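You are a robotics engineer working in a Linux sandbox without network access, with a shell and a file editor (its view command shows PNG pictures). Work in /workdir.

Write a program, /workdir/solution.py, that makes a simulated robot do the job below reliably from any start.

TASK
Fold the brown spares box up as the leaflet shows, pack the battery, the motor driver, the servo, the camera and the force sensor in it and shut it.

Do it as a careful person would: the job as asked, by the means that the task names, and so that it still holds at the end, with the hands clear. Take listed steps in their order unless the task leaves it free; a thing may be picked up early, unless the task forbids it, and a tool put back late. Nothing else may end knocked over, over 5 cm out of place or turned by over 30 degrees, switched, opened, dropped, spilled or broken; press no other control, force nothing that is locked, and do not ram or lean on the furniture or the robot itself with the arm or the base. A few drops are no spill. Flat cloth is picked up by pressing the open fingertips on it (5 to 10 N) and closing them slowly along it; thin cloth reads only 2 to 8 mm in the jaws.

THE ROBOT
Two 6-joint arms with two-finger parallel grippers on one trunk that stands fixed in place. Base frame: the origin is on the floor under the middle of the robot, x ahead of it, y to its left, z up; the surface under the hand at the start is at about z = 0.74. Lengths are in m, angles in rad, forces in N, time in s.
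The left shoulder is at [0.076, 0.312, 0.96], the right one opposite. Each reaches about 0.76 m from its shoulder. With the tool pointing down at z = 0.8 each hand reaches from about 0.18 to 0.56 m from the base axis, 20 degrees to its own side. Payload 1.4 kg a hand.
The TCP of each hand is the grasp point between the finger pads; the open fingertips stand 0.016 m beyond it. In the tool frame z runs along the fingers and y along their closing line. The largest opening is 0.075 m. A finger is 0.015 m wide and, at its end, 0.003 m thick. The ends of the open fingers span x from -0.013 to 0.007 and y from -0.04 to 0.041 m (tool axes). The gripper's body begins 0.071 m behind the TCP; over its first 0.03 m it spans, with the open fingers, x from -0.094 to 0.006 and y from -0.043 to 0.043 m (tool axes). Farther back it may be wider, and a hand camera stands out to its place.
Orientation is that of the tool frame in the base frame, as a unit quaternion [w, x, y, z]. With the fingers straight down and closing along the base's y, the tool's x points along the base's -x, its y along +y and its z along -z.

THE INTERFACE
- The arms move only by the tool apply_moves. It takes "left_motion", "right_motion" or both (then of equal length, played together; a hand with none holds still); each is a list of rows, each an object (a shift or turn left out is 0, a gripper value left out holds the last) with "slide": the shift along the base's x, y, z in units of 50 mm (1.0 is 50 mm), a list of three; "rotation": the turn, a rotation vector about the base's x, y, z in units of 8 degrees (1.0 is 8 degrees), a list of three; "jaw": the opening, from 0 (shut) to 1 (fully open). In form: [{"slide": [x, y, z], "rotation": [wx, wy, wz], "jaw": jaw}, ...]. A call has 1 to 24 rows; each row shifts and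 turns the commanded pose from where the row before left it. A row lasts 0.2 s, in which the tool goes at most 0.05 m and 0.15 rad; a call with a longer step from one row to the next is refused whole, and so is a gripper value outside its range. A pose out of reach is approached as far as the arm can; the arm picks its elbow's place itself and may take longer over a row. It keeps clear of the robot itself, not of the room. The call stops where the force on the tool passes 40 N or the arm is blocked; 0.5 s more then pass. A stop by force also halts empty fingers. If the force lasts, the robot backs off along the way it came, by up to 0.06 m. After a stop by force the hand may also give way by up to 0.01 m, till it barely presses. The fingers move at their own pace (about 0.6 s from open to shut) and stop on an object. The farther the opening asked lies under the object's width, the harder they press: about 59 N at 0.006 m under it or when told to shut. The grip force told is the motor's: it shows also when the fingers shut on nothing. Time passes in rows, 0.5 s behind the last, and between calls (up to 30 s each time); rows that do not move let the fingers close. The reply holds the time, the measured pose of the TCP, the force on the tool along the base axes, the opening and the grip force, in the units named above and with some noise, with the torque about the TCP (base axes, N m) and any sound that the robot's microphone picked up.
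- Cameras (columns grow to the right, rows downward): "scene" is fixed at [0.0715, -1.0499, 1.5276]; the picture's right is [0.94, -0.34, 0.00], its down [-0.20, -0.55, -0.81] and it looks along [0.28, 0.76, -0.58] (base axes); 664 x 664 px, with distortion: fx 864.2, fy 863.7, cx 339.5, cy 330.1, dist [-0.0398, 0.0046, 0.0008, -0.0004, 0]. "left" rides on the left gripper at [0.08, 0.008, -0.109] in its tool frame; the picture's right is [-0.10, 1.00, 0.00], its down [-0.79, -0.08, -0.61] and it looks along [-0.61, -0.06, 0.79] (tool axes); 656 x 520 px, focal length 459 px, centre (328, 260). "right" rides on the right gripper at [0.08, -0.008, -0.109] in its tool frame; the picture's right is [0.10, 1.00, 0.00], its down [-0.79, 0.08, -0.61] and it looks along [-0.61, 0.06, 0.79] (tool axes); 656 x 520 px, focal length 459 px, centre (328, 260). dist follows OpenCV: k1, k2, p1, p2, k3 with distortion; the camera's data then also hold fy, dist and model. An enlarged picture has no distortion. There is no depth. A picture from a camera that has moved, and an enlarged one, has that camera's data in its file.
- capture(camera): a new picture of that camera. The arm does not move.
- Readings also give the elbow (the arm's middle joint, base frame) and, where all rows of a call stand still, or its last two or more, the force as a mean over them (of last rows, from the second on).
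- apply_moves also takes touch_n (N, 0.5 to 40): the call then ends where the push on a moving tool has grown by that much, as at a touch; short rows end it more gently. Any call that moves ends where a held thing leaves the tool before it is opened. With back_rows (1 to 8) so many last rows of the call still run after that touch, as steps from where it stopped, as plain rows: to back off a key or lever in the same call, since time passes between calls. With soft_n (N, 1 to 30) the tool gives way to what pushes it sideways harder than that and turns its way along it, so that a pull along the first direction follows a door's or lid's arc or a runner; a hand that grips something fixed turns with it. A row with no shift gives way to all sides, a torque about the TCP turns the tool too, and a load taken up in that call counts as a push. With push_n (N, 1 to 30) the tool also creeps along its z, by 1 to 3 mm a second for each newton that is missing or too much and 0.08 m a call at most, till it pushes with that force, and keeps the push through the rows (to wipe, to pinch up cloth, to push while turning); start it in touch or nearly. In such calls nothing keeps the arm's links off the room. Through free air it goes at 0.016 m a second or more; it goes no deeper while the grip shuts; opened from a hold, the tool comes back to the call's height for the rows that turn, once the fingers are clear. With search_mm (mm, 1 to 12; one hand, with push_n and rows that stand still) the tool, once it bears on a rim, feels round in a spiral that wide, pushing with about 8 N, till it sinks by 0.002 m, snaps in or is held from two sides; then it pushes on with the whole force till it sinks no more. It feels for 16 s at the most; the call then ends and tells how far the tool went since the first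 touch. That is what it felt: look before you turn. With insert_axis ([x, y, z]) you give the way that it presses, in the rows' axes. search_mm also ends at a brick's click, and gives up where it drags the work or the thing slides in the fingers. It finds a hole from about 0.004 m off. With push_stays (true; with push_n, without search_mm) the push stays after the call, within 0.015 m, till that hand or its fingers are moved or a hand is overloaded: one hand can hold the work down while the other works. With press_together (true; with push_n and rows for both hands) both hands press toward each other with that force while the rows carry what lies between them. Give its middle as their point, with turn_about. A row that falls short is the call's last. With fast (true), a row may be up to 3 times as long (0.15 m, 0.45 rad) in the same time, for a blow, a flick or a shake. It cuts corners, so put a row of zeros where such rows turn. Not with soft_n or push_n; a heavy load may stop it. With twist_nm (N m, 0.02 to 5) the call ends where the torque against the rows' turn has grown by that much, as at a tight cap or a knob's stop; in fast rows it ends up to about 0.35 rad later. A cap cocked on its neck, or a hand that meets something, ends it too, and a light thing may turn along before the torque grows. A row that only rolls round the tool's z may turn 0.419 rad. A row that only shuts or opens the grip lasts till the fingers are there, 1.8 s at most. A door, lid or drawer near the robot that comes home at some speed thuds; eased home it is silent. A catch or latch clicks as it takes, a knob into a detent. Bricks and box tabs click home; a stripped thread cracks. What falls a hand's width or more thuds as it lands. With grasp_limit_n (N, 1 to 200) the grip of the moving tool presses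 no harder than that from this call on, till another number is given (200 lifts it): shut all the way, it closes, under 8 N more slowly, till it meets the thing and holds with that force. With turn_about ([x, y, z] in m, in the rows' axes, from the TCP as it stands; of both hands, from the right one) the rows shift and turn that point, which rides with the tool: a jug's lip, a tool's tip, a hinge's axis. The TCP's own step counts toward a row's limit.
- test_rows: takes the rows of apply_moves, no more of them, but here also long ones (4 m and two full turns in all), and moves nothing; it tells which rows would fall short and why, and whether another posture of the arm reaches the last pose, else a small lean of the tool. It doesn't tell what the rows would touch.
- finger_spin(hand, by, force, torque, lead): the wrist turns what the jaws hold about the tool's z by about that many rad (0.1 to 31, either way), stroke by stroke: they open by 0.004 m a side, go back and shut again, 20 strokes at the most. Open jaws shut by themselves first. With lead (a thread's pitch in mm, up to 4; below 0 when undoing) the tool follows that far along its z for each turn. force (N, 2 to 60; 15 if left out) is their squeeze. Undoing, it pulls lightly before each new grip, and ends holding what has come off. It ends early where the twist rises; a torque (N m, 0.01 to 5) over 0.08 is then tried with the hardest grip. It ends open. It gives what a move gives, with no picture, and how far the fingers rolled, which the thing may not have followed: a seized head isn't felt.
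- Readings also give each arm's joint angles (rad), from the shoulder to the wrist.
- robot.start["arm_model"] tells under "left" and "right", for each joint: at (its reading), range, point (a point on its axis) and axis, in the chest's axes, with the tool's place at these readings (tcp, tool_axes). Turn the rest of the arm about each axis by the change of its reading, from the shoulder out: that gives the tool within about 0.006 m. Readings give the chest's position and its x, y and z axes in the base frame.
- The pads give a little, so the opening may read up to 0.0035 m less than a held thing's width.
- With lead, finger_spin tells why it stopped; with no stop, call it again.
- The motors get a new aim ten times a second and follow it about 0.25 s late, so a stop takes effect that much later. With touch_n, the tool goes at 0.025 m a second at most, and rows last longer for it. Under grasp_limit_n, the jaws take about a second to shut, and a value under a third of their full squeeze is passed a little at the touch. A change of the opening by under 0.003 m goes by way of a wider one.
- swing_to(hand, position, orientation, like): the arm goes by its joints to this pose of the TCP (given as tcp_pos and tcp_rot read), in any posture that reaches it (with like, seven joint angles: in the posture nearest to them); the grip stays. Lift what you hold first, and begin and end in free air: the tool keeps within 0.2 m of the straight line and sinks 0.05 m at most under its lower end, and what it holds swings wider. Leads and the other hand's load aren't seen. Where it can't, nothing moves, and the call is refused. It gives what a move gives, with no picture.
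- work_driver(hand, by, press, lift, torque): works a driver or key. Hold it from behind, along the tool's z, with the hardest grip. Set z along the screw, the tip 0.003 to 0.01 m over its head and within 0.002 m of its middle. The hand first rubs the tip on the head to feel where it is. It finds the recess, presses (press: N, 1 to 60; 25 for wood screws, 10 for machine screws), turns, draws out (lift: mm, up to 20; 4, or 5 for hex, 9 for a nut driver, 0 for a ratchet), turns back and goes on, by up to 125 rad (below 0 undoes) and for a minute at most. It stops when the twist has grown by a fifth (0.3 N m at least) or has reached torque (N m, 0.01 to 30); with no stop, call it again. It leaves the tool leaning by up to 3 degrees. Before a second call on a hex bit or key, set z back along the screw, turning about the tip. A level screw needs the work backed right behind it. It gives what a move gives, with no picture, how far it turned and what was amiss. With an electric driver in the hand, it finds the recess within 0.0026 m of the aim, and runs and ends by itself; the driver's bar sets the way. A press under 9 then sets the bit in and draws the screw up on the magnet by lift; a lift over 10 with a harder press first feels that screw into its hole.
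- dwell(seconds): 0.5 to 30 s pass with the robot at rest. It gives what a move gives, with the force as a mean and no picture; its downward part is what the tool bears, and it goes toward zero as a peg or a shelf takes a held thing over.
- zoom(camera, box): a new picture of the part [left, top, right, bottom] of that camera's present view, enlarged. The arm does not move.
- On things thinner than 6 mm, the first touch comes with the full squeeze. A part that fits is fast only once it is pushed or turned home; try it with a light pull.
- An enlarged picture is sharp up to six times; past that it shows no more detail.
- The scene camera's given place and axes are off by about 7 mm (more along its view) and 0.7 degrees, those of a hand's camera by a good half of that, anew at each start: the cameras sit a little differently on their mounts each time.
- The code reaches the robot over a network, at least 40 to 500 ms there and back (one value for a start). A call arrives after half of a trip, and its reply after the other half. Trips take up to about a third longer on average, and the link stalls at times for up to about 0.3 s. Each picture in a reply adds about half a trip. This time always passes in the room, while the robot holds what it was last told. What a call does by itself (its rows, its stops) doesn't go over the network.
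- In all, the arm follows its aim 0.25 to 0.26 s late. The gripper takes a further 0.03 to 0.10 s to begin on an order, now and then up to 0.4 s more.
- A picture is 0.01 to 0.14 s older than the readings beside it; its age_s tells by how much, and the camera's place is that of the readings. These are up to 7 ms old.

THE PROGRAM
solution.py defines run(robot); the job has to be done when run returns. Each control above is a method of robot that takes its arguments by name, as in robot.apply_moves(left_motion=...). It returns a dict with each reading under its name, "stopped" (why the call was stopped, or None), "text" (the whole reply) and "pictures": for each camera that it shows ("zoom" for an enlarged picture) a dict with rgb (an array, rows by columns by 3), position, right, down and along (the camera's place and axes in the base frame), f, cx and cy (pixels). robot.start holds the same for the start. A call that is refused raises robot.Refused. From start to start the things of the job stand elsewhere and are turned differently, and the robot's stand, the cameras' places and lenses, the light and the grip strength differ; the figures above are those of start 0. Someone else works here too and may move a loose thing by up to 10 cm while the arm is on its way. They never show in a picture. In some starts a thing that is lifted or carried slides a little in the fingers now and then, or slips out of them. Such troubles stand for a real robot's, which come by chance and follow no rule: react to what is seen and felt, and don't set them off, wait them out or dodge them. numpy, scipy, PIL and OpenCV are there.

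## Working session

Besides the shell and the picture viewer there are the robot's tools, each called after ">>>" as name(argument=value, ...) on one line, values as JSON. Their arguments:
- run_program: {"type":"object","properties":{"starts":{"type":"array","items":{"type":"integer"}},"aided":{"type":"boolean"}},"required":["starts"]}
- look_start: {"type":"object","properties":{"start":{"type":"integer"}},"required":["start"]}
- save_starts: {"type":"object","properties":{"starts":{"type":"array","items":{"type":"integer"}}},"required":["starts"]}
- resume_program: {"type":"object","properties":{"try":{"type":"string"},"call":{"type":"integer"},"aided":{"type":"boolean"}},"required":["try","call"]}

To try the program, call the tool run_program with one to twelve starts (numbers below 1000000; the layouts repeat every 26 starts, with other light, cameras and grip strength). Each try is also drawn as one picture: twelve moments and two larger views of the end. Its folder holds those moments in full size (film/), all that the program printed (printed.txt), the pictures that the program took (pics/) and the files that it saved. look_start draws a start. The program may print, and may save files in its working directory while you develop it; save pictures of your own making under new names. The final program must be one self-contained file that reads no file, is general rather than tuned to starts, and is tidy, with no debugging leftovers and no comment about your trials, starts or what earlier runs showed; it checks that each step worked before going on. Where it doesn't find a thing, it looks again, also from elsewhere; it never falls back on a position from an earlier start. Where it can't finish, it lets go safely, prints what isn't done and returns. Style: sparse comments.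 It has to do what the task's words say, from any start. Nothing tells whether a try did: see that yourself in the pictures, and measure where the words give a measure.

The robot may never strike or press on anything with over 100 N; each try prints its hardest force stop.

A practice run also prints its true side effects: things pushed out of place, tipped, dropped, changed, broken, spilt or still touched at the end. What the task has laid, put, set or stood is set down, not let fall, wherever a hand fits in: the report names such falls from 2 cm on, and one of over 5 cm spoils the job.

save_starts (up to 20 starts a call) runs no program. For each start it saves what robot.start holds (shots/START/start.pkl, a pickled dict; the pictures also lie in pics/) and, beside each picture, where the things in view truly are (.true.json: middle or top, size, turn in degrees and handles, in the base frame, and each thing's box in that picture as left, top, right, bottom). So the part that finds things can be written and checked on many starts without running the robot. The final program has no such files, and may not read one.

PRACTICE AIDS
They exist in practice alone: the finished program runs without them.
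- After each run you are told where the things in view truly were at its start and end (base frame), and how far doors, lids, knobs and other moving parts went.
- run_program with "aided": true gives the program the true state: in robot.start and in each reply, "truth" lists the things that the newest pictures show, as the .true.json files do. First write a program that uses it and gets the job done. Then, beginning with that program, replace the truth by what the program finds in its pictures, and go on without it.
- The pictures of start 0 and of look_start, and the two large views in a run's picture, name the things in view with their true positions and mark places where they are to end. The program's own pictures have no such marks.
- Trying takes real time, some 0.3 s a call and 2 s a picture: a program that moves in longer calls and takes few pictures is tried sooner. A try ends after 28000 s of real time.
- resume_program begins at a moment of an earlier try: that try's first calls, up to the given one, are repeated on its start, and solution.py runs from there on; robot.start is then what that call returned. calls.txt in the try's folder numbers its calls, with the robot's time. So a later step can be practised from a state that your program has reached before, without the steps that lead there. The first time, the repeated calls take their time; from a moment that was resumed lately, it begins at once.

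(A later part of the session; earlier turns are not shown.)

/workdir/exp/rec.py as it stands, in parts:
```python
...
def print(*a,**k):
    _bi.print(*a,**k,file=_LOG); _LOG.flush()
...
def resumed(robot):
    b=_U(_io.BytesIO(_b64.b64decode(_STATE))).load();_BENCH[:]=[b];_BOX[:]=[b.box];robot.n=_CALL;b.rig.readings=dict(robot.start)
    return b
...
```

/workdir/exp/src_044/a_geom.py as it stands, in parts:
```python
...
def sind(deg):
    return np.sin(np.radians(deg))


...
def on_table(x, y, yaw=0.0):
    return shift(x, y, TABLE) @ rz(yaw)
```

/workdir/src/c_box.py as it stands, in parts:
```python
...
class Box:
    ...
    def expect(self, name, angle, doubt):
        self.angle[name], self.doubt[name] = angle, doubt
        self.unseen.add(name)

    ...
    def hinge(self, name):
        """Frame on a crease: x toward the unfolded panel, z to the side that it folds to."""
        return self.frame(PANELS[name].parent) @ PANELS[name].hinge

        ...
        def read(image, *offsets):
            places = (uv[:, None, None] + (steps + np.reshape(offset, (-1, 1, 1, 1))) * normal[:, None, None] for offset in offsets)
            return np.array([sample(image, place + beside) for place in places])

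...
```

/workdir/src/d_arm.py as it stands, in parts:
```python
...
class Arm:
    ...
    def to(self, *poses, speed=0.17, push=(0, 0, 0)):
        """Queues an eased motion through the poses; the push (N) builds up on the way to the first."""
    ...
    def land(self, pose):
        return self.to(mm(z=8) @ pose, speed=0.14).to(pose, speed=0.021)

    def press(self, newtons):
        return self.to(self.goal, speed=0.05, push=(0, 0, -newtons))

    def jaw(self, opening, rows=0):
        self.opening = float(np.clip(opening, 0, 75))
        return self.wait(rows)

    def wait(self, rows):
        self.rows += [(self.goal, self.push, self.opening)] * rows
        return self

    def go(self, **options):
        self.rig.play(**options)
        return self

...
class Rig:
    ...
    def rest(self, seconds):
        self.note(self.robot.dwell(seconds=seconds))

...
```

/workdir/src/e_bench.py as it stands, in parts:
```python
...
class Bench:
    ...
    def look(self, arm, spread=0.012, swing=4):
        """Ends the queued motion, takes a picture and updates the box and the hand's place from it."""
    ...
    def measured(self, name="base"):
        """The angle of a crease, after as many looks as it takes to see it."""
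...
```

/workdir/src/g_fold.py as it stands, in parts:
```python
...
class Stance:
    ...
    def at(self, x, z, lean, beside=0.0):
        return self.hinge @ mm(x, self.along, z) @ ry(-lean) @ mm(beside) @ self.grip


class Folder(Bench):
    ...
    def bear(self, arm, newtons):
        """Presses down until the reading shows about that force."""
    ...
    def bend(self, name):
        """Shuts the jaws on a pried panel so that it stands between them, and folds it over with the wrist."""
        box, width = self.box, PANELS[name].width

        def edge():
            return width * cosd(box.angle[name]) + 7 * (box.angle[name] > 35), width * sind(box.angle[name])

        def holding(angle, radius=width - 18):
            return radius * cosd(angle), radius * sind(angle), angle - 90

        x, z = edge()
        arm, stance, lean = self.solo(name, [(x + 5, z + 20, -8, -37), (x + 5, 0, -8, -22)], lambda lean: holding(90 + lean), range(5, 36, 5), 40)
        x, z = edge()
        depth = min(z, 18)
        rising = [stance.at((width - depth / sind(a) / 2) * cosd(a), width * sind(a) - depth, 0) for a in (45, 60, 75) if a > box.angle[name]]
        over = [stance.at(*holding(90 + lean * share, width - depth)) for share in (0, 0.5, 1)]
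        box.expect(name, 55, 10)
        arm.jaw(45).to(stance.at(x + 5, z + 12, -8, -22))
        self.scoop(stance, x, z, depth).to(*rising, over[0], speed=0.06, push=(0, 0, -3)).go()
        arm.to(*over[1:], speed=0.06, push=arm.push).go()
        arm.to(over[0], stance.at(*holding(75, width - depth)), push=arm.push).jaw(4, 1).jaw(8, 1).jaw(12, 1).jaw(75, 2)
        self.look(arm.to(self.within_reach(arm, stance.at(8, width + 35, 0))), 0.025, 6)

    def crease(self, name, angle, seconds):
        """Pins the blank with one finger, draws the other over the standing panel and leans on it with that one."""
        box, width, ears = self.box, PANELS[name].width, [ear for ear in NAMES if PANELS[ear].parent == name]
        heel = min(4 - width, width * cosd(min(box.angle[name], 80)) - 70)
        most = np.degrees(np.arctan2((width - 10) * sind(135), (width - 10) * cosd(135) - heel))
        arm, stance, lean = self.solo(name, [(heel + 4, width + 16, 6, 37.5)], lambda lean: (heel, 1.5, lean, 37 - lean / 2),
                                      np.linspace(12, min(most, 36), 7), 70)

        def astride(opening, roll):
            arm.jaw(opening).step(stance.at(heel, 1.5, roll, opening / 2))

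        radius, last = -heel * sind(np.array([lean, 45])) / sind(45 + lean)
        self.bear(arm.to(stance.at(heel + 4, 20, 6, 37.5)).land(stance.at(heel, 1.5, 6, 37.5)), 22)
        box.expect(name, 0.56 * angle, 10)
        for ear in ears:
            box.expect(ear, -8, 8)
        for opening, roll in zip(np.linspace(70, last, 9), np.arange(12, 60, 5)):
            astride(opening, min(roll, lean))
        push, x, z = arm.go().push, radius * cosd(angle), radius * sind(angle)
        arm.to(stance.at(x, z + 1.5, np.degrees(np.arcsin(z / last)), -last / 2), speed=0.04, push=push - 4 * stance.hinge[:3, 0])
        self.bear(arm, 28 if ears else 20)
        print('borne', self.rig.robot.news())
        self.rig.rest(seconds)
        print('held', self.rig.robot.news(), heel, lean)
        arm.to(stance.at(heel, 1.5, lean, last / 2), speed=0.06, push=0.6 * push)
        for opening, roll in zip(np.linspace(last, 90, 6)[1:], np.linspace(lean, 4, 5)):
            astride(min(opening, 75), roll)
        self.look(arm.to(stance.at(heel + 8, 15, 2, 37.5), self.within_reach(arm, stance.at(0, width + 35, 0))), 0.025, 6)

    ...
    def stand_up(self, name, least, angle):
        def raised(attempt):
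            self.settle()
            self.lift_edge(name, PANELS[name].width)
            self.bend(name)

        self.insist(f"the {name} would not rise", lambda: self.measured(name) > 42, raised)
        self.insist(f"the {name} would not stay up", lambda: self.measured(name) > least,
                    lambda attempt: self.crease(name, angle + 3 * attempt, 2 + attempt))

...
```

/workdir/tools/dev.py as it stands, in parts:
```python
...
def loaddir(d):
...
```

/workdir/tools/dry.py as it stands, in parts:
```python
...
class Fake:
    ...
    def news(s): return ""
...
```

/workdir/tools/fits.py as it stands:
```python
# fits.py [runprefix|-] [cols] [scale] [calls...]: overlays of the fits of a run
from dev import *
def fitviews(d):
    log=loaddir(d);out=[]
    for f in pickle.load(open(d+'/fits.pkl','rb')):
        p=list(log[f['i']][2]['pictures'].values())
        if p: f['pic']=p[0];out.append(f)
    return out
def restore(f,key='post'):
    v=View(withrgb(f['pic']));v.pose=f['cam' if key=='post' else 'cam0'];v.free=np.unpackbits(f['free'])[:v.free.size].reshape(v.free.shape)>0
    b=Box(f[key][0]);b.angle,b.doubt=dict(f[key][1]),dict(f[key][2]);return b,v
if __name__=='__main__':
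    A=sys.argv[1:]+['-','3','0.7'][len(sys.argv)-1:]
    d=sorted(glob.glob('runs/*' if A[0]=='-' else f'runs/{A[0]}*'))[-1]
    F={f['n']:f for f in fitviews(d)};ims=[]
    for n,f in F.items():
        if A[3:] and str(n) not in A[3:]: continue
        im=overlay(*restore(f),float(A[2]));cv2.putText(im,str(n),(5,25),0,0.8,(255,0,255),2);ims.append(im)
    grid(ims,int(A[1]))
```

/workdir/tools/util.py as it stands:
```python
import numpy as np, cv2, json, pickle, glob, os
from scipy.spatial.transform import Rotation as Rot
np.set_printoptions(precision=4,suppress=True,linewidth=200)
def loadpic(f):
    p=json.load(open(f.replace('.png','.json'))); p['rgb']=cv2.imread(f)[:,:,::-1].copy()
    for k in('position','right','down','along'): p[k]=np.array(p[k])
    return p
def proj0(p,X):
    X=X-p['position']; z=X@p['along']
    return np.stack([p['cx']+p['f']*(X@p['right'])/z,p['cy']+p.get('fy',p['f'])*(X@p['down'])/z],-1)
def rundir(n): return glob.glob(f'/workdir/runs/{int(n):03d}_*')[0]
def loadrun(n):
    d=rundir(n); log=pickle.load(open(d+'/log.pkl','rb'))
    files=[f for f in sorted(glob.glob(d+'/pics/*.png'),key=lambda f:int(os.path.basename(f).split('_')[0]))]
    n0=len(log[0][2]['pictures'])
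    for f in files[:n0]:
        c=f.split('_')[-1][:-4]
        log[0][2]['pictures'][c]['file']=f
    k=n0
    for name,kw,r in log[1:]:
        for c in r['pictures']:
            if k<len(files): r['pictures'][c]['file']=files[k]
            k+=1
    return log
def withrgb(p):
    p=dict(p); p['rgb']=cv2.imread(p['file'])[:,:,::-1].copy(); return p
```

>>> resume_program(try="044_start7", call=54, aided=true)

```text
start 7: the program ran to its end; ended at 339 s after 123 calls; force stops 0; side effects: none; picture: runs/046_start7/film.png
truly, at the start (base frame, m): brown spares box middle [0.429, -0.003, 0.741], turned 4.0 degrees; battery middle [0.605, 0.455, 0.749], turned 95.0 degrees; brown spares box inside top [0.428, -0.001, 0.743], turned 4.0 degrees; motor driver middle [0.534, 0.351, 0.749], turned -92.0 degrees; servo middle [0.293, -0.195, 0.75], turned -96.0 degrees; camera middle [0.519, -0.249, 0.75], turned -110.0 degrees; force sensor middle [0.336, 0.433, 0.749], turned -4.0 degrees; brown spares box left lid wing middle [0.309, 0.209, 0.741], turned to 0.0 degrees (shut 90.0, open 0.0); brown spares box lid middle [0.415, 0.213, 0.741], turned to 0.0 degrees (shut 90.0, open 0.0); brown spares box left back ear middle [0.306, 0.099, 0.741], turned to 0.0 degrees (shut 90.0, open 0.0); brown spares box lid flap middle [0.408, 0.313, 0.741], turned to 0.0 degrees (shut 90.0, open 0.0); brown spares box back wall middle [0.421, 0.107, 0.741], turned to -0.0 degrees (shut 90.0, open 0.0); brown spares box right lid wing middle [0.52, 0.223, 0.741], turned to 0.0 degrees (shut 90.0, open 0.0); brown spares box left side middle [0.313, -0.011, 0.741], turned to 0.0 degrees (shut 90.0, open 0.0); brown spares box right back ear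 middle [0.537, 0.114, 0.741], turned to 0.0 degrees (shut 90.0, open 0.0); top tool chest drawer middle [0.611, -0.7, 0.872], slid to 0.0 (shut 0.0, open 0.375)
truly, at the end (base frame, m): brown spares box middle [0.369, 0.033, 0.741], turned 3.0 degrees; battery middle [0.605, 0.455, 0.749], turned 95.0 degrees; brown spares box inside top [0.369, 0.035, 0.743], turned 3.0 degrees; motor driver middle [0.534, 0.351, 0.749], turned -92.0 degrees; servo middle [0.293, -0.195, 0.75], turned -96.0 degrees; camera middle [0.519, -0.249, 0.75], turned -110.0 degrees; force sensor middle [0.336, 0.433, 0.749], turned -4.0 degrees; brown spares box left side middle [0.275, 0.029, 0.765], turned to 83.2 degrees (shut 90.0, open 0.0); brown spares box left front ear middle [0.279, -0.084, 0.765], turned to -1.3 degrees (shut 90.0, open 0.0); brown spares box back wall middle [0.364, 0.144, 0.742], turned to 0.0 degrees (shut 90.0, open 0.0); brown spares box front wall middle [0.374, -0.078, 0.742], turned to 0.3 degrees (shut 90.0, open 0.0); brown spares box wall top middle [0.375, -0.105, 0.742], turned to -0.1 degrees (shut 90.0, open 0.0); brown spares box right side middle [0.463, 0.037, 0.766], turned to 85.1 degrees (shut 90.0, open 0.0); brown spares box inner wall middle [0.377, -0.132, 0.742], turned to -0.0 degrees (shut 90.0, open 0.0); brown spares box right back ear middle [0.462, 0.147, 0.765], turned to -9.8 degrees (shut 90.0, open 0.0); brown spares box right front ear middle [0.473, -0.075, 0.765], turned to -9.7 degrees (shut 90.0, open 0.0)
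truly, parts that move: brown spares box left lid wing turns from 90 (shut) to 0 (open) degrees: 0 at the start, 0 to 0.4 on the way, 0.3 at the end; brown spares box lid turns from 90 (shut) to 0 (open) degrees: 0 at the start, -0.1 to 0 on the way, 0 at the end; brown spares box left back ear turns from 90 (shut) to 0 (open) degrees: 0 at the start, -10.7 to 0.3 on the way, -1.3 at the end; brown spares box lid flap turns from 90 (shut) to 0 (open) degrees: 0 at the start, 0 to 0 on the way, 0 at the end; brown spares box back wall turns from 90 (shut) to 0 (open) degrees: -0 at the start, -0 to 0.2 on the way, 0 at the end; brown spares box right lid wing turns from 90 (shut) to 0 (open) degrees: 0 at the start, 0 to 0.1 on the way, 0.1 at the end; brown spares box left side turns from 90 (shut) to 0 (open) degrees: 0 at the start, 0 to 139.6 on the way, 83.2 at the end; brown spares box right back ear turns from 90 (shut) to 0 (open) degrees: 0 at the start, -22.2 to 1.1 on the way, -9.8 at the end
```

```bash
cd /workdir; ./lg 046 | cut -c1-170
```

```text
#54 t91 | box 375,25,0 ls=21 rs=28
  #55 fit 153/155 box 380,31,2.2 cam 0,-0,-2,10,1,-0 ls=20~1(21)
solo right side left 0 4.0 35
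#56 t94 l 103,-0,48 d 1,-1,2 F -6,6,0 w75.2 | box 375,25,0 rbe=1
  #57 fit 232/269 box 380,31,2.2 cam -0,-0,-0,8,-3,0
#58 t99 l 91,-0,31 d 1,-2,-1 F 5,-0,6 w2.0 | box 380,25,0 rs=90
#59 t101 l 74,-0,26 d 1,-4,0 F 2,-2,3 w2.0 | box 379,21,1 rs=125
#60 t106 l 99,-0,84 d -0,1,-0 F 6,-3,0 w74.4 | box 340,36,1 rs=62
  #61 fit 152/243 box 356,41,2.8 cam 0,0,1,-2,-8,-0 rs=77~1(62)
  #61 fit 195/206 box 341,42,2.9 cam 0,0,1,1,-8,-0 rs=60~1(62)
solo right side left 0 0.0 36.0
#62 t109 l 87,0,69 d -2,-1,-2 F 3,-4,0 w74.4 | box 340,36,1
  #63 fit 168/181 box 344,41,2.8 cam 0,-0,-2,7,2,0
#64 t112 l 83,-0,7 d -4,0,-4 F 3,-3,19 w74.0 | box 340,36,1
#65 t115 l 59,-0,13 d 1,1,-2 F 1,-2,15 w32.6 | box 341,36,1 rs=129
#66 t116 l 52,-0,9 d 5,0,-2 F 4,0,12 w32.5 | box 340,36,1 rs=132 rbe=0
#67 t116 l 52,-0,9 d 0,3,-7 F 8,-1,24 w32.0 | box 340,36,1 rs=134
#68 t118 l 52,-0,9 d -1,4,-10 F 7,1,23 w32.0 | box 340,36,1
#69 t118 l 52,-0,9 d -2,4,-11 F 7,1,30 w31.6 | box 340,36,1 rbe=-1 rfe=-1
borne box 340,36,1
held box 340,36,1 -45.652682414375754 36.0
#71 t125 l 91,-0,84 d -1,0,-1 F -0,0,-1 w74.8 | box 340,36,1 rs=79
  #72 fit 207/214 box 345,43,3.0 cam -0,-0,-2,7,-1,-0 rs=78~1(79) rfe=-1~1(-1) rbe=-8~8(-1)
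solo right side left 0 0.0 36.0
#73 t127 l 73,-0,69 d -3,1,-2 F 3,-4,-0 w74.8 | box 340,36,1
  #74 fit 189/192 box 344,41,2.7 cam 0,-0,-2,7,2,0 rbe=-8~8(-1)
#75 t131 l 69,-0,7 d -4,0,-4 F 2,-4,17 w74.7 | box 340,36,1
#76 t132 l 69,-0,7 d -5,-0,-5 F 2,-1,21 w74.6 | box 340,36,1
#77 t134 l 49,-0,16 d -4,2,-3 F -2,-1,22 w42.7 | box 340,36,1 rs=135
#78 t135 l 39,-0,11 d 5,1,-2 F 3,-1,15 w43.1 | box 340,36,1 rs=138 rbe=-7 rfe=-7
#79 t136 l 39,-0,11 d 2,4,-8 F 4,-4,25 w42.6 | box 340,36,1 rs=140 rbe=-10 rfe=-10
borne box 340,36,1
held box 340,36,1 -60.10526741942233 36.0
#81 t143 l 92,-0,84 d -2,0,-0 F -2,2,-1 w75.1 | box 340,36,1 rs=83 rbe=-1 rfe=-1
  #82 fit 208/213 box 345,43,3.1 cam -0,-0,-1,7,-1,-0 rs=81~1(83) rfe=-1~1(-1) rbe=-8~8(-1)
solo right side left 0 0.0 36.0
#83 t146 l 71,0,69 d -3,-1,-1 F 5,-4,-1 w75.1 | box 340,36,1
  #84 fit 189/193 box 344,41,2.8 cam 0,-0,-2,8,3,0 rbe=-8~8(-1)
#85 t149 l 67,-0,7 d -5,1,-4 F 3,-3,16 w74.6 | box 340,36,1
#86 t150 l 67,-0,7 d -7,3,-6 F 4,-3,22 w74.8 | box 340,36,1
#87 t153 l 48,-0,16 d -2,3,-2 F -2,-0,21 w46.3 | box 341,36,1 rs=130
#88 t155 l 36,0,10 d 7,2,-3 F 5,1,16 w44.9 | box 339,36,1 rs=138 rbe=-6 rfe=-6
#89 t156 l 36,0,10 d 4,3,-6 F 8,-3,26 w44.4 | box 339,36,1 rs=139 rbe=-9 rfe=-9
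borne box 339,36,1
held box 339,36,1 -61.66488747198734 36.0
#91 t164 l 92,-0,84 d -2,-0,-0 F -5,4,-1 w75.2 | box 339,36,1 rs=83 rbe=-1 rfe=-1
  #92 fit 208/212 box 343,42,3.1 cam 0,-0,-1,7,-1,-0 rs=81~1(83) rfe=-1~1(-1) rbe=-8~8(-1)
solo right side left 0 0.0 36.0
#93 t166 l 71,-0,69 d -3,-1,-1 F 4,-4,-0 w75.2 | box 339,36,1
  #94 fit 193/196 box 343,41,2.7 cam 0,-0,-2,8,3,0 rbe=-8~8(-1)
#95 t170 l 67,-0,7 d -6,0,-4 F 0,0,16 w74.8 | box 339,36,1
#96 t171 l 67,-0,7 d -7,1,-5 F 3,-3,20 w74.5 | box 339,36,1
#97 t174 l 48,-0,16 d -3,2,-3 F -3,-1,20 w44.0 | box 339,36,1 rs=134
#98 t175 l 36,-0,9 d 7,1,-2 F 2,-2,17 w44.7 | box 339,36,1 rs=140 rbe=-6 rfe=-6
#99 t176 l 36,-0,9 d 4,4,-6 F 4,-3,25 w45.0 | box 339,36,1 rs=143 rbe=-16 rfe=-16
borne box 339,36,1
held box 339,36,1 rs=144 rbe=-21 rfe=-21 -61.66488747198734 36.0
#101 t185 l 91,-0,84 d -1,-1,0 F -3,2,-1 w75.3 | box 339,36,1 rs=85 rbe=-9 rfe=-9
  #102 fit 199/208 box 344,43,3.0 cam -0,-0,-1,8,-2,-0 rs=84~1(85) rfe=-6~1(-9) rbe=-8~8(-9)
solo right side left 0 0.0 36.0
#103 t188 l 71,0,69 d -1,0,-0 F 2,-3,-1 w75.3 | box 339,36,1
  #104 fit 202/210 box 343,42,2.8 cam 0,-0,-1,8,3,0 rbe=-8~8(-9)
#105 t191 l 67,-0,7 d -5,-0,-3 F 0,-0,15 w74.6 | box 339,36,1
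#106 t192 l 67,-0,7 d -7,1,-5 F 2,-2,22 w74.5 | box 339,36,1
#107 t195 l 48,0,16 d -4,2,-4 F -3,-2,23 w42.3 | box 340,37,1 rs=138
#108 t197 l 35,-0,8 d 9,2,-2 F 3,-1,17 w44.5 | box 339,37,1 rs=142 rbe=-18 rfe=-18
#109 t198 l 35,-0,8 d 6,3,-6 F 5,-2,25 w44.3 | box 339,37,1 rs=144 rbe=-21 rfe=-21
borne box 339,37,1
held box 339,37,1 rfe=-22 -61.66488747198734 36.0
#111 t208 l 92,-0,84 d -1,-2,4 F -5,5,-1 w74.8 | box 339,37,1 rs=86 rbe=-10 rfe=-10
  #112 fit 220/225 box 345,43,2.9 cam -0,-0,-1,7,-4,-0 rs=86~1(86) rfe=-10~1(-10) rbe=-8~8(-10)
#113 t211 r -66,-410,200 d -1,1,-1 F 2,-0,1 w74.9 | box 339,37,1
#114 t214 l 0,60,43 d -2,-0,1 F 4,-3,-1 w74.8 | box 339,37,1
  #115 fit 134/136 box 342,42,3.3 cam 0,-0,-2,4,1,-0 rbe=-11~2(-10)
#116 t217 l -0,60,3 d -3,-1,-1 F 0,2,6 w74.7 | box 339,37,1
#117 t219 l 46,46,3 d -11,2,-1 F -4,3,3 w74.7 | box 362,28,2
#118 t220 l 15,57,3 d -11,1,-1 F -5,2,4 w74.8 | box 366,26,2
#119 t221 l 10,58,3 d -10,1,-1 F -4,3,4 w74.8 | box 368,26,2
#120 t223 l 0,60,93 d -3,-2,-0 F -2,1,-2 w74.8 | box 368,26,2
  #121 fit 231/242 box 370,31,4.4 cam 0,-0,-1,1,2,0
solo left side left 0 0.0 35
#122 t227 l -105,0,43 d -3,-1,0 F 1,-4,-2 w74.8 | box 368,26,2
  #123 fit 170/175 box 372,32,4.2 cam 0,-0,-2,9,3,-0
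#124 t233 l -91,0,33 d -1,3,2 F -3,2,3 w2.1 | box 368,28,2 ls=89
#125 t234 l -74,-0,27 d 0,2,2 F -3,4,4 w1.8 | box 370,30,3 ls=124
#126 t239 l -99,-0,84 d -1,-0,1 F -1,1,-1 w75.1 | box 373,31,3 ls=63
  #127 fit 158/165 box 379,40,4.9 cam -0,-0,-2,9,-4,0 ls=62~1(63)
solo left side left 0 2.0 36.0
#128 t242 l -86,-0,69 d -2,1,2 F -1,2,-0 w75.1 | box 373,31,3
  #129 fit 170/176 box 380,39,4.7 cam -0,-0,-1,10,-6,0
#130 t245 l -82,-0,7 d -2,2,-1 F -3,1,16 w74.6 | box 373,31,3
#131 t246 l -82,-0,7 d -3,2,-2 F -1,-1,21 w74.5 | box 373,31,3
#132 t249 l -58,-0,13 d -5,2,-1 F -2,1,16 w33.6 | box 372,32,3 ls=130
#133 t250 l -51,-0,10 d -12,2,0 F 1,-3,15 w33.6 | box 372,32,3 ls=132
#134 t250 l -51,-0,10 d -12,3,-2 F -7,1,24 w33.1 | box 372,32,3
borne box 372,32,3
held box 372,32,3 -47.22437137975838 36.0
#136 t256 l -91,-0,84 d -3,-2,-1 F 1,0,-1 w75.2 | box 372,32,3 ls=76
  #137 fit 179/190 box 378,38,4.7 cam 0,-0,-2,9,-3,0 ls=76~1(76) lfe=-1~1(-0) lbe=-8~8(0)
solo left side left 0 2.0 36.0
#138 t259 l -75,-0,69 d -1,-2,2 F -3,3,1 w75.2 | box 372,32,3
  #139 fit 178/192 box 378,39,4.8 cam -0,-0,-0,9,-6,-0 lbe=-8~8(0)
#140 t262 l -71,0,7 d -3,0,-1 F -0,-2,18 w74.7 | box 372,32,3
#141 t263 l -71,0,7 d -3,1,-2 F -3,-0,20 w74.6 | box 372,32,3
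#142 t266 l -50,0,15 d -4,-1,-1 F -0,1,18 w41.7 | box 372,32,3 ls=131
#143 t267 l -41,-0,10 d -14,0,1 F -1,-3,14 w41.7 | box 372,32,3 ls=134
#144 t268 l -41,-0,10 d -14,1,-1 F -2,-4,27 w41.7 | box 372,32,3
borne box 372,32,3
held box 372,32,3 -58.03781393953962 36.0
#146 t275 l -91,0,84 d -3,-3,1 F -1,2,-2 w75.0 | box 371,32,3 ls=79
  #147 fit 184/194 box 377,38,4.5 cam 0,-0,-2,8,-4,0 ls=78~1(79) lfe=-1~1(-0) lbe=-8~8(-0)
solo left side left 0 2.0 36.0
#148 t278 l -73,0,69 d -2,-2,2 F -2,3,0 w75.0 | box 371,32,3
  #149 fit 177/186 box 376,39,4.5 cam -0,-0,-1,7,-5,-0 lbe=-8~8(-0)
#150 t281 l -69,0,7 d -3,-1,-1 F -2,-3,19 w74.7 | box 371,32,3
#151 t284 l -49,-0,16 d -4,-1,-0 F -2,0,14 w43.0 | box 371,32,3 ls=131
#152 t285 l -38,-0,10 d -16,-0,2 F -1,-4,10 w43.1 | box 371,32,3 ls=135 lbe=-1 lfe=-1
#153 t286 l -38,-0,10 d -15,1,-0 F -7,-2,23 w42.6 | box 371,32,3 ls=136 lbe=-4 lfe=-4
#154 t287 l -38,-0,10 d -14,1,-1 F -7,-2,29 w42.6 | box 371,32,3
borne box 371,32,3
held box 371,32,3 -60.28427596873386 36.0
#156 t295 l -91,0,84 d -2,-4,1 F -1,0,-2 w74.5 | box 371,32,3 ls=81 lbe=-1 lfe=-1
  #157 fit 186/192 box 375,39,4.4 cam 0,-0,-1,7,-2,0 ls=80~1(81) lfe=-2~1(-1) lbe=-8~8(-1)
solo left side left 0 2.0 36.0
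#158 t298 l -71,-0,69 d -0,-2,1 F -4,3,0 w74.5 | box 371,32,3
  #159 fit 181/189 box 376,39,4.5 cam -0,-0,-1,7,-5,0 lbe=-8~8(-1)
#160 t301 l -67,-0,7 d -2,1,-1 F -1,-1,15 w74.4 | box 371,32,3
#161 t302 l -67,-0,7 d -3,1,-2 F -2,-1,23 w74.1 | box 371,32,3
#162 t305 l -48,-0,16 d -3,-0,-1 F 0,0,20 w44.0 | box 370,32,3 ls=132
#163 t306 l -36,-0,9 d -17,1,1 F -0,-3,19 w45.0 | box 370,32,3 ls=137 lbe=-4 lfe=-4
#164 t308 l -36,-0,9 d -18,2,-1 F -1,-3,27 w44.8 | box 370,33,3 ls=138 lbe=-7 lfe=-7
borne box 370,33,3
held box 370,33,3 -61.66488747198734 36.0
#166 t317 l -91,-0,84 d -3,-2,1 F 1,-0,-2 w74.6 | box 370,33,3 ls=82 lbe=-1 lfe=-1
  #167 fit 184/190 box 375,39,4.3 cam 0,-0,-1,8,-3,0 ls=81~1(82) lfe=-2~1(-1) lbe=-8~8(-1)
solo left side left 0 2.0 36.0
#168 t319 l -71,-0,69 d -1,-2,4 F -3,3,-0 w74.6 | box 370,33,3
  #169 fit 181/188 box 375,40,4.5 cam -0,-0,-1,8,-6,0 lbe=-8~8(-1)
#170 t323 l -67,-0,7 d -2,2,-1 F 0,-2,15 w74.5 | box 370,33,3
#171 t324 l -67,-0,7 d -3,2,-3 F 0,-2,22 w74.4 | box 370,33,3
#172 t326 l -48,-0,16 d -3,1,-1 F -2,-0,19 w43.9 | box 369,33,3 ls=133
#173 t328 l -35,-0,8 d -19,3,2 F 1,-4,15 w44.9 | box 369,33,3 ls=138 lbe=-6 lfe=-6
#174 t329 l -35,-0,8 d -19,4,-0 F -2,-2,28 w44.3 | box 369,33,3 ls=140 lbe=-10 lfe=-10
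borne box 369,33,3
held box 369,33,3 -61.66488747198734 36.0
#176 t339 l -91,-0,84 d -3,1,1 F 1,-0,-2 w74.5 | box 369,33,3 ls=83 lbe=-1 lfe=-1
  #177 fit 184/190 box 374,39,4.3 cam 0,-0,-1,7,-2,0 ls=82~1(83) lfe=-2~1(-1) lbe=-8~8(-1)
Traceback (most recent call last):
  File "solution.py", line 1382, in run
    try: _run(R)
         ~~~~^^^
  File "solution.py", line 1307, in run
    b.fold_tray()
    ~~~~~~~~~~~^^
  File "solution.py", line 1283, in fold_tray
    self.stand_up(name, 84.5, 152)
    ~~~~~~~~~~~~~^^^^^^^^^^^^^^^^^
  File "solution.py", line 1278, in stand_up
    self.insist(f"the {name} would not stay up", lambda: self.measured(name) > least,
    ~~~~~~~~~~~^^^^^^^^^^^^^^^^^^^^^^^^^^^^^^^^^^^^^^^^^^^^^^^^^^^^^^^^^^^^^^^^^^^^^^
  File "solution.py", line 950, in insist
    raise Failed(complaint)
<run_path>.Failed: the left side would not stay up
```

```bash
cd /workdir && python3 - <<'E'
s=open('src/g_fold.py').read()
s=s.replace("stance.at(*holding(75, width - depth)), push=arm.push).jaw(4, 1).jaw(8, 1).jaw(12, 1).jaw(75, 2)","stance.at(*holding(82, width - depth)), push=arm.push).jaw(4, 1).jaw(8, 1).jaw(12, 1).jaw(75, 2)")
a=s.index('        radius, last = -heel'); b=s.index('        self.look(arm.to(stance.at(heel + 8, 15')
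s=s[:a]+'''        first, last = (-heel * sind(a) / sind(a - lean) for a in (132, angle))
        self.bear(arm.to(stance.at(heel + 4, 20, 6, 37.5)).land(stance.at(heel, 1.5, 6, 37.5)), 22)
        box.expect(name, 0.56 * angle, 10)
        for ear in ears:
            box.expect(ear, -8, 8)
        for opening, roll in zip(np.linspace(70, first, 8), np.arange(12, 60, 5)):
            astride(opening, min(roll, lean))
        self.bear(arm.to(arm.goal, speed=0.04, push=arm.push - 5 * stance.hinge[:3, 0]), 32)
        for opening in np.linspace(first, last, 4)[1:]:
            astride(opening, lean)
            arm.go()
        self.bear(arm, 30)
        self.rig.rest(seconds)
        print('held', self.rig.robot.news(), heel, lean)
        arm.press(12)
        for opening, roll in zip(np.linspace(last, 90, 6)[1:], np.linspace(lean, 4, 5)):
            astride(min(opening, 75), roll)
'''+s[b:]
open('src/g_fold.py','w').write(s)
E
cat > exp/f6.py <<'E'
def run(robot):
    b=resumed(robot);b.look(b.left);b.site=on_table(0.385,0.03,0)
    b.crease('right side',152,2)
    if b.measured('right side')<86: b.crease('right side',152,2)
E
./mk f6 046_start7 71; head -80 runs/046_start7/calls.txt | tail -12
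```

```text
69 118.5 s apply_moves
70 121.1 s dwell
71 124.7 s apply_moves
72 124.7 s capture
73 127.0 s apply_moves
74 127.1 s capture
75 130.6 s apply_moves
76 131.6 s apply_moves
77 133.9 s apply_moves
78 135.1 s apply_moves
79 136.1 s apply_moves
80 139.7 s dwell
```

>>> resume_program(try="046_start7", call=71, aided=true)

```text
start 7: the program ran to its end; ended at 168 s after 28 calls; force stops 0; side effects: none; picture: runs/047_start7/film.png
truly, at the start (base frame, m): brown spares box middle [0.429, -0.003, 0.741], turned 4.0 degrees; battery middle [0.605, 0.455, 0.749], turned 95.0 degrees; brown spares box inside top [0.428, -0.001, 0.743], turned 4.0 degrees; motor driver middle [0.534, 0.351, 0.749], turned -92.0 degrees; servo middle [0.293, -0.195, 0.75], turned -96.0 degrees; camera middle [0.519, -0.249, 0.75], turned -110.0 degrees; force sensor middle [0.336, 0.433, 0.749], turned -4.0 degrees; brown spares box left lid wing middle [0.309, 0.209, 0.741], turned to 0.0 degrees (shut 90.0, open 0.0); brown spares box lid middle [0.415, 0.213, 0.741], turned to 0.0 degrees (shut 90.0, open 0.0); brown spares box left back ear middle [0.306, 0.099, 0.741], turned to 0.0 degrees (shut 90.0, open 0.0); brown spares box lid flap middle [0.408, 0.313, 0.741], turned to 0.0 degrees (shut 90.0, open 0.0); brown spares box back wall middle [0.421, 0.107, 0.741], turned to -0.0 degrees (shut 90.0, open 0.0); brown spares box right lid wing middle [0.52, 0.223, 0.741], turned to 0.0 degrees (shut 90.0, open 0.0); brown spares box left side middle [0.313, -0.011, 0.741], turned to 0.0 degrees (shut 90.0, open 0.0); brown spares box right back ear middle [0.537, 0.114, 0.741], turned to 0.0 degrees (shut 90.0, open 0.0); top tool chest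 drawer middle [0.611, -0.7, 0.872], slid to 0.0 (shut 0.0, open 0.375)
truly, at the end (base frame, m): brown spares box middle [0.34, 0.037, 0.741], turned 1.0 degrees; battery middle [0.605, 0.455, 0.749], turned 95.0 degrees; brown spares box inside top [0.339, 0.038, 0.743], turned 1.0 degrees; motor driver middle [0.534, 0.351, 0.749], turned -92.0 degrees; servo middle [0.293, -0.195, 0.75], turned -96.0 degrees; camera middle [0.519, -0.249, 0.75], turned -110.0 degrees; force sensor middle [0.336, 0.433, 0.749], turned -4.0 degrees; brown spares box right side middle [0.432, 0.038, 0.766], turned to 87.4 degrees (shut 90.0, open 0.0); brown spares box right front ear middle [0.441, -0.073, 0.765], turned to -14.6 degrees (shut 90.0, open 0.0); brown spares box front wall middle [0.341, -0.074, 0.742], turned to 0.4 degrees (shut 90.0, open 0.0); brown spares box back wall middle [0.338, 0.147, 0.741], turned to -0.0 degrees (shut 90.0, open 0.0); brown spares box wall top middle [0.342, -0.101, 0.742], turned to -0.0 degrees (shut 90.0, open 0.0); brown spares box inner wall middle [0.342, -0.128, 0.742], turned to -0.0 degrees (shut 90.0, open 0.0); brown spares box left side middle [0.225, 0.035, 0.75], turned to 21.2 degrees (shut 90.0, open 0.0); brown spares box right lid wing middle [0.442, 0.258, 0.742], turned to 0.1 degrees (shut 90.0, open 0.0); brown spares box left front ear middle [0.227, -0.078, 0.75], turned to -0.0 degrees (shut 90.0, open 0.0)
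truly, parts that move: brown spares box left lid wing turns from 90 (shut) to 0 (open) degrees: 0 at the start, 0 to 0.4 on the way, 0.4 at the end; brown spares box lid turns from 90 (shut) to 0 (open) degrees: 0 at the start, 0 to 0 on the way, -0 at the end; brown spares box left back ear turns from 90 (shut) to 0 (open) degrees: 0 at the start, 0 to 0.3 on the way, 0.3 at the end; brown spares box lid flap turns from 90 (shut) to 0 (open) degrees: 0 at the start, 0 to 0 on the way, 0 at the end; brown spares box back wall turns from 90 (shut) to 0 (open) degrees: -0 at the start, -0 to 0.1 on the way, -0 at the end; brown spares box right lid wing turns from 90 (shut) to 0 (open) degrees: 0 at the start, 0 to 0.1 on the way, 0.1 at the end; brown spares box left side turns from 90 (shut) to 0 (open) degrees: 0 at the start, 0 to 21.3 on the way, 21.2 at the end; brown spares box right back ear turns from 90 (shut) to 0 (open) degrees: 0 at the start, -38.2 to 1.1 on the way, -14.6 at the end
```

```bash
cd /workdir; ./lg 047 | cut -c1-170
```

```text
#71 t125 | box 340,36,1 rs=79 rfe=-1 rbe=-1 ls=21
  #72 fit 208/214 box 345,42,3.0 cam -0,-0,-2,7,-1,0 rs=78~1(79) rfe=-1~1(-1) rbe=-8~8(-1)
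solo right side left 0 0.0 36.0
#73 t127 l 73,-0,69 d -3,1,-1 F 5,-2,-1 w75.1 | box 340,36,1
  #74 fit 188/191 box 344,41,2.7 cam 0,-0,-2,7,2,0 rbe=-8~8(-1)
#75 t130 l 69,0,7 d -4,1,-4 F 1,-0,16 w74.6 | box 340,36,1
#76 t131 l 69,0,7 d -6,1,-5 F 3,-3,22 w74.5 | box 340,36,1
#77 t134 l 50,-0,16 d -6,4,-5 F 0,-2,25 w44.4 | box 340,36,1 rs=133
#78 t135 l 50,-0,16 d -7,6,-8 F 1,-1,26 w44.5 | box 340,36,1
#79 t136 l 50,-0,16 d -9,6,-10 F 2,0,29 w43.8 | box 340,36,1
#80 t137 l 48,0,15 d -9,6,-10 F 3,-3,28 w39.1 | box 340,36,1 rs=139 rfe=-7 rbe=-7
#81 t138 l 46,-0,14 d -7,6,-10 F 2,-4,26 w34.3 | box 340,36,1 rs=144 rfe=-20 rbe=-20
#82 t139 l 44,0,12 d -5,4,-8 F 4,-3,24 w31.1 | box 340,36,1 rs=146 rfe=-25 rbe=-25
#82 t139 | box 340,36,1
#83 t140 l 44,0,12 d -6,5,-11 F 3,0,31 w30.8 | box 340,36,1 rfe=-27 rbe=-27
held box 340,36,1 -59.977379721626804 36.0
#85 t146 l 92,-0,84 d -2,-2,1 F -3,2,-0 w75.0 | box 340,36,1 rs=86 rfe=-10 rbe=-10
  #86 fit 219/224 box 345,43,2.8 cam -0,-0,-1,6,-3,0 rs=86~1(86) rfe=-10~1(-10) rbe=-8~8(-10)
solo right side left 0 0.0 36.0
#87 t149 l 71,-0,69 d -3,-1,0 F 4,-4,-1 w75.0 | box 340,36,1
  #88 fit 208/215 box 343,42,2.7 cam 0,-0,-2,9,2,0 rbe=-8~8(-10)
#89 t152 l 67,-0,7 d -5,0,-4 F 1,-2,16 w74.8 | box 340,36,1
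#90 t153 l 67,-0,7 d -6,1,-4 F 1,-0,20 w74.2 | box 340,36,1
#91 t156 l 48,-0,17 d -6,4,-5 F -2,-2,23 w45.3 | box 340,36,1 rs=134
#92 t157 l 48,-0,17 d -8,5,-8 F 1,-3,26 w44.8 | box 340,36,1
#93 t158 l 48,-0,17 d -10,6,-11 F 1,-2,32 w44.8 | box 340,37,1
#94 t159 l 47,-0,15 d -10,6,-10 F 2,-3,33 w40.2 | box 340,37,1 rs=140 rfe=-16 rbe=-16
#95 t161 l 45,0,14 d -8,6,-10 F 3,-3,28 w36.0 | box 340,37,1 rs=145 rfe=-23 rbe=-23
#96 t161 l 43,0,12 d -7,5,-10 F 4,-5,27 w30.5 | box 340,37,1 rs=150 rfe=-38 rbe=-38
#96 t161 | box 340,37,1
held box 340,37,1 rs=148 rfe=-34 rbe=-34 -61.66488747198734 36.0
#98 t168 l 92,-0,84 d -1,-1,1 F -5,5,-0 w74.9 | box 340,37,1 rs=87 rfe=-15 rbe=-15
  #99 fit 217/220 box 345,43,2.9 cam -0,-0,-1,7,-3,0 rs=87~1(87) rfe=-14~1(-15) rbe=-8~8(-15)
```

```bash
cd /workdir && sed -i 's/self.stand_up(name, 84.5, 152)/self.stand_up(name, 84.5, 156)/; s/self.crease(name, angle + 3 \* attempt, 2 + attempt)/self.crease(name, angle + attempt, 2 + attempt)/; s/5 \* stance.hinge\[:3, 0\]), 32)/5 * stance.hinge[:3, 0]), 31)/' src/g_fold.py && python3 - <<'E'
s=open('/workdir/src/g_fold.py').read()
s=s.replace('''            astride(opening, lean)
            arm.go()
        self.bear(arm, 30)''','''            astride(opening, lean)
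            arm.wait(1)
        self.bear(arm, 29)''')
open('/workdir/src/g_fold.py','w').write(s)
E
./mk f5 047_start7 98
```

```text
(no output)
```

>>> resume_program(try="047_start7", call=98, aided=true)

```text
start 7: the program ran to its end; ended at 274 s after 51 calls; force stops 0; side effects: spares back is still touched; picture: runs/048_start7/film.png
truly, at the start (base frame, m): brown spares box middle [0.429, -0.003, 0.741], turned 4.0 degrees; battery middle [0.605, 0.455, 0.749], turned 95.0 degrees; brown spares box inside top [0.428, -0.001, 0.743], turned 4.0 degrees; motor driver middle [0.534, 0.351, 0.749], turned -92.0 degrees; servo middle [0.293, -0.195, 0.75], turned -96.0 degrees; camera middle [0.519, -0.249, 0.75], turned -110.0 degrees; force sensor middle [0.336, 0.433, 0.749], turned -4.0 degrees; brown spares box left lid wing middle [0.309, 0.209, 0.741], turned to 0.0 degrees (shut 90.0, open 0.0); brown spares box lid middle [0.415, 0.213, 0.741], turned to 0.0 degrees (shut 90.0, open 0.0); brown spares box left back ear middle [0.306, 0.099, 0.741], turned to 0.0 degrees (shut 90.0, open 0.0); brown spares box lid flap middle [0.408, 0.313, 0.741], turned to 0.0 degrees (shut 90.0, open 0.0); brown spares box back wall middle [0.421, 0.107, 0.741], turned to -0.0 degrees (shut 90.0, open 0.0); brown spares box right lid wing middle [0.52, 0.223, 0.741], turned to 0.0 degrees (shut 90.0, open 0.0); brown spares box left side middle [0.313, -0.011, 0.741], turned to 0.0 degrees (shut 90.0, open 0.0); brown spares box right back ear middle [0.537, 0.114, 0.741], turned to 0.0 degrees (shut 90.0, open 0.0); top tool chest drawer middle [0.611, -0.7, 0.872], slid to 0.0 (shut 0.0, open 0.375)
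truly, at the end (base frame, m): brown spares box middle [0.411, 0.034, 0.741], turned 7.0 degrees; battery middle [0.605, 0.455, 0.749], turned 95.0 degrees; brown spares box inside top [0.411, 0.035, 0.743], turned 7.0 degrees; motor driver middle [0.534, 0.351, 0.749], turned -92.0 degrees; servo middle [0.293, -0.195, 0.75], turned -96.0 degrees; camera middle [0.519, -0.249, 0.75], turned -110.0 degrees; brown spares box back wall middle [0.398, 0.144, 0.741], turned to -0.1 degrees (shut 90.0, open 0.0); brown spares box lid middle [0.386, 0.249, 0.743], turned to 0.9 degrees (shut 90.0, open 0.0); brown spares box right back ear middle [0.497, 0.154, 0.765], turned to -14.5 degrees (shut 90.0, open 0.0); brown spares box right lid wing middle [0.49, 0.264, 0.743], turned to 0.1 degrees (shut 90.0, open 0.0); brown spares box left front ear middle [0.352, -0.064, 0.772], turned to 76.5 degrees (shut 90.0, open 0.0); brown spares box left back ear middle [0.301, 0.132, 0.764], turned to -1.0 degrees (shut 90.0, open 0.0); brown spares box left lid wing middle [0.281, 0.239, 0.743], turned to 0.3 degrees (shut 90.0, open 0.0); brown spares box left side middle [0.314, 0.022, 0.765], turned to 74.6 degrees (shut 90.0, open 0.0); brown spares box lid flap middle [0.374, 0.349, 0.744], turned to 0.0 degrees (shut 90.0, open 0.0); brown spares box right side middle [0.504, 0.045, 0.766], turned to 86.6 degrees (shut 90.0, open 0.0)
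truly, parts that move: brown spares box left lid wing turns from 90 (shut) to 0 (open) degrees: 0 at the start, 0 to 0.4 on the way, 0.3 at the end; brown spares box lid turns from 90 (shut) to 0 (open) degrees: 0 at the start, 0 to 0.9 on the way, 0.9 at the end; brown spares box left back ear turns from 90 (shut) to 0 (open) degrees: 0 at the start, -1.1 to 0.9 on the way, -1 at the end; brown spares box lid flap turns from 90 (shut) to 0 (open) degrees: 0 at the start, 0 to 0 on the way, 0 at the end; brown spares box back wall turns from 90 (shut) to 0 (open) degrees: -0 at the start, -0.1 to 0.1 on the way, -0.1 at the end; brown spares box right lid wing turns from 90 (shut) to 0 (open) degrees: 0 at the start, 0 to 0.1 on the way, 0.1 at the end; brown spares box left side turns from 90 (shut) to 0 (open) degrees: 0 at the start, 0 to 129.9 on the way, 74.6 at the end; brown spares box right back ear turns from 90 (shut) to 0 (open) degrees: 0 at the start, -38.2 to 0 on the way, -14.5 at the end
```

```bash
cd /workdir; ./lg 048 | cut -c1-170
```

```text
#98 t168 | box 340,37,1 rs=87 rfe=-15 rbe=-15 ls=21
  #99 fit 216/221 box 345,44,2.9 cam -0,-0,-1,8,-3,-0 rs=87~1(87) rfe=-14~1(-15) rbe=-8~8(-15)
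#100 t170 r -66,-411,200 d 0,-0,-0 F 3,-0,1 w74.9 | box 340,37,1
#101 t174 l -0,60,43 d -2,2,0 F 3,-3,-1 w75.2 | box 340,37,1
  #102 fit 131/133 box 343,42,3.1 cam 0,-0,-2,5,1,-0 rbe=-15~1(-15)
#103 t176 l -0,60,3 d -2,2,-1 F -2,2,8 w75.1 | box 340,37,1
#104 t178 l 45,46,3 d -13,4,-1 F -5,4,6 w75.1 | box 366,25,2
#105 t179 l 21,57,3 d -10,2,-1 F -5,2,4 w75.2 | box 376,22,2
#106 t180 l 6,61,3 d -8,0,-1 F 4,-2,5 w75.2 | box 376,22,2
#107 t182 l 0,60,93 d -4,-1,-1 F 0,-1,-2 w75.2 | box 376,22,2
  #108 fit 232/238 box 378,28,4.5 cam 0,0,-2,1,3,0
solo left side left 0 0.0 35
#109 t186 l -105,-0,44 d -2,1,-1 F -0,1,-1 w75.2 | box 376,22,2
  #110 fit 172/175 box 380,28,4.2 cam 0,-0,-1,10,2,-0
#111 t192 l -92,-0,33 d 0,2,1 F -4,2,4 w2.0 | box 378,23,2 ls=88
#112 t193 l -74,-0,27 d 0,3,2 F -3,3,6 w2.0 | box 377,25,3 ls=124
#113 t198 l -100,0,84 d 0,1,-1 F 0,0,-2 w74.9 | box 383,27,4 ls=63
  #114 fit 151/158 box 389,36,5.4 cam -0,-0,-2,9,-3,-0 ls=62~1(63)
solo left side left 0 2.0 36.0
#115 t200 l -85,-0,69 d -3,1,0 F 2,-3,0 w74.9 | box 383,27,4
  #116 fit 168/175 box 389,35,5.1 cam -0,-0,-1,11,-7,-0
#117 t204 l -81,-0,7 d -2,2,-2 F 0,-1,16 w74.7 | box 383,27,4
#118 t205 l -81,-0,7 d -2,3,-3 F -3,-0,22 w74.6 | box 383,27,4
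#119 t207 l -58,-0,13 d -2,3,-2 F 0,-4,17 w35.3 | box 382,28,4 ls=128
#120 t208 l -58,-0,13 d -1,3,-4 F -3,-3,26 w34.8 | box 382,28,4 ls=129
#121 t209 l -58,-0,13 d -1,3,-5 F -5,-1,30 w34.3 | box 382,28,4
   !! 122 ['stopped in row 6 (left hand): the held thing left the tool; the commanded pose is now the measured one']
#122 t211 l -53,-0,10 d -20,7,8 F 5,-3,0 w23.1 | box 385,30,3 ls=123
   !! 123 ['stopped in row 3 (left hand): the arm was blocked (hand on something outside); the commanded pose is now the measured one']
#123 t213 l -80,13,20 d 0,0,0 F 2,-2,4 w23.1 | box 392,33,4 ls=108 lbe=-1 lfe=-1
#124 t215 l -80,13,80 d 17,-5,-20 F 1,-1,-1 w34.9 | box 410,35,6 ls=77
#125 t218 l -98,67,100 d 20,-4,-18 F 1,-2,-0 w74.5 | box 410,35,6
  #126 fit 179/225 box 403,41,7.8 cam -0,-0,-2,5,-1,-0 ls=90~1(77) lfe=-2~8(-1) lbe=-1~1(-1)
hold 8 246 0.045 3.5999999999999996 False
#127 t224 l 0,160,43 d 19,-4,-16 F -0,-1,-0 w74.5 | box 410,35,6
  #128 fit 119/127 box 411,42,8.2 cam -0,-0,0,2,6,-0 ls=90~1(77) lfe=-8~8
#129 t227 l 0,160,3 d 9,-3,-7 F 3,6,38 w74.3 | box 410,35,6
#130 t228 l 0,160,3 d 9,-4,-5 F 0,6,30 w74.3 | box 410,35,6
#131 t229 l 0,160,3 d 9,-4,-5 F 0,6,30 w74.3 | box 410,35,6
#132 t230 l 0,160,3 d 9,-4,-5 F 2,6,30 w74.3 | box 410,35,6
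#133 t231 l 0,160,3 d 9,-4,-5 F 1,7,29 w74.3 | box 410,35,6
#136 t244 r -75,-60,30 d 2,0,-2 F 5,3,-1 w5.1 | box 411,34,7 ls=82 lfe=141
#137 t250 r -129,-86,104 d -1,-1,-1 F -0,-1,-1 w74.5 | box 411,34,7 ls=75 lfe=76
  #138 fit 310/359 box 416,42,8.4 cam 0,0,-1,-7,-0,0 ls=90~1(75) lfe=74~1(76)
#139 t254 r -83,-159,104 d -0,0,-0 F -1,1,-0 w74.5 | box 411,34,7
  #140 fit 201/291 box 416,42,8.4 cam 0,0,-1,-2,-3,0 lfe=82~2(76)
  #140 fit 201/291 box 416,42,8.4 cam 0,0,-1,-2,-3,0 lfe=82~2(76)
  #140 fit 243/274 box 416,42,8.4 cam -0,0,-1,-1,-5,0 rs=84~1 rfe=-15~1 rbe=-14~10(-15) ls=73~1 lfe=76~1(76) lbe=0~10(-1)
#141 t259 r -26,-146,111 d 0,2,1 F -3,-1,-1 w74.5 | box 411,34,7
  #142 fit 218/244 box 417,44,8.5 cam -0,0,-1,2,-12,0 lfe=76~1(76)
#144 t267 r -95,-28,112 d 0,-1,1 F 3,1,-0 w74.5 | box 411,34,7
  #145 fit 153/182 box 416,42,8.3 cam -0,0,-1,-1,-2,0 lfe=10~1(76)
#146 t269 r -95,-29,112 d -1,-1,-0 F 3,3,-0 w74.5 | box 411,34,7
  #147 fit 148/179 box 415,42,8.4 cam 0,0,-1,-2,-0,0 lfe=9~1(76)
#148 t274 r -136,-105,111 d 0,0,-0 F 2,2,1 w74.5 | box 411,34,7
  #149 fit 302/317 box 416,42,8.3 cam 0,0,-1,-4,-1,0 lfe=76~1(76)
Traceback (most recent call last):
  File "solution.py", line 1383, in run
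    try: _run(R)
         ~~~~^^^
  File "solution.py", line 1308, in run
    b.fold_tray()
    ~~~~~~~~~~~^^
  File "solution.py", line 1287, in fold_tray
    self.insist(f"the {name} would not stay in", lambda: self.box.angle[name] > 55 and self.measured(name) > 55,
    ~~~~~~~~~~~^^^^^^^^^^^^^^^^^^^^^^^^^^^^^^^^^^^^^^^^^^^^^^^^^^^^^^^^^^^^^^^^^^^^^^^^^^^^^^^^^^^^^^^^^^^^^^^^^
  File "solution.py", line 946, in insist
    step(attempt)
    ~~~~^^^^^^^^^
  File "solution.py", line 1288, in <lambda>
    lambda attempt: self.fold_ear(name, 145))
                    ~~~~~~~~~~~~~^^^^^^^^^^^
  File "solution.py", line 1199, in fold_ear
    style = styles[self.hold_for(arm, [(style[0], 15, way(*style[1:])) for style in styles], spots)]
                   ~~~~~~~~~~~~~^^^^^^^^^^^^^^^^^^^^^^^^^^^^^^^^^^^^^^^^^^^^^^^^^^^^^^^^^^^^^^^^^^^
  File "solution.py", line 1052, in hold_for
    raise Failed("the hands cannot both reach the blank")
<run_path>.Failed: the hands cannot both reach the blank
```

```bash
cd /workdir && ./py tools/fits.py 048 4 0.6 126 138 142 145; ./py <<'E'
from dev import *
log=loaddir(glob.glob('runs/048*')[0])
for i in range(22,28):
    n,k,r=log[i]
    if 'left_motion' in k: print(98+i,np.round(np.cumsum([x['slide'] for x in k['left_motion']],0)*50).astype(int).tolist()[:8],'read',np.round(np.array(r['left_tcp_pos'])*1e3),r['stopped'])
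print(log[25][2]['text'][:400])
E
```

```text
120 [[9, -1, -7], [19, -3, -14]] read [334.  24. 761.] None
121 [[3, 0, -2], [6, -1, -4]] read [334.  24. 760.] None
122 [[2, 0, -1], [2, 0, -1], [4, 0, -3], [4, 0, -3], [5, 1, -4], [5, 1, -4]] read [320.  28. 768.] stopped in row 6 (left hand): the held thing left the tool; the commanded pose is now the measured one
123 [[28, -5, -20], [57, -10, -40], [87, -15, -59]] read [314.  33. 769.] stopped in row 3 (left hand): the arm was blocked (hand on something outside); the commanded pose is now the measured one
124 [[0, 0, 0], [0, 0, 5], [0, 0, 15], [0, 0, 31], [0, 1, 46], [0, 1, 56], [0, 1, 61]] read [330.  29. 812.] None
125 [[-1, 1, 1], [-3, 4, 3], [-7, 8, 5], [-11, 13, 9], [-16, 21, 14], [-20, 28, 19], [-24, 35, 23], [-26, 40, 26]] read [303.  76. 843.] None
t: 212.8
left_tcp_pos: [0.3135, 0.0331, 0.7693]
left_tcp_rot: [-0.206, 0.615, 0.706, -0.285]
left_ft_force: [1.9, -1.4, 4.2]
left_torque: [-0.1, 0.01, 0.07]
left_grip_width: 0.0231
left_grasp_force: 0.6
left_joint angles: [0.661, 1.204, 0.0, 0.984, 1.459, 1.033, -0.915]
left_elbow: [0.2685, 0.137, 1.0546]
right_tcp_pos: [0.2873, -0.3695, 0.9566]
right_tcp_rot: [-0.036, -0.003, 0.999, 0.011]
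right_
```

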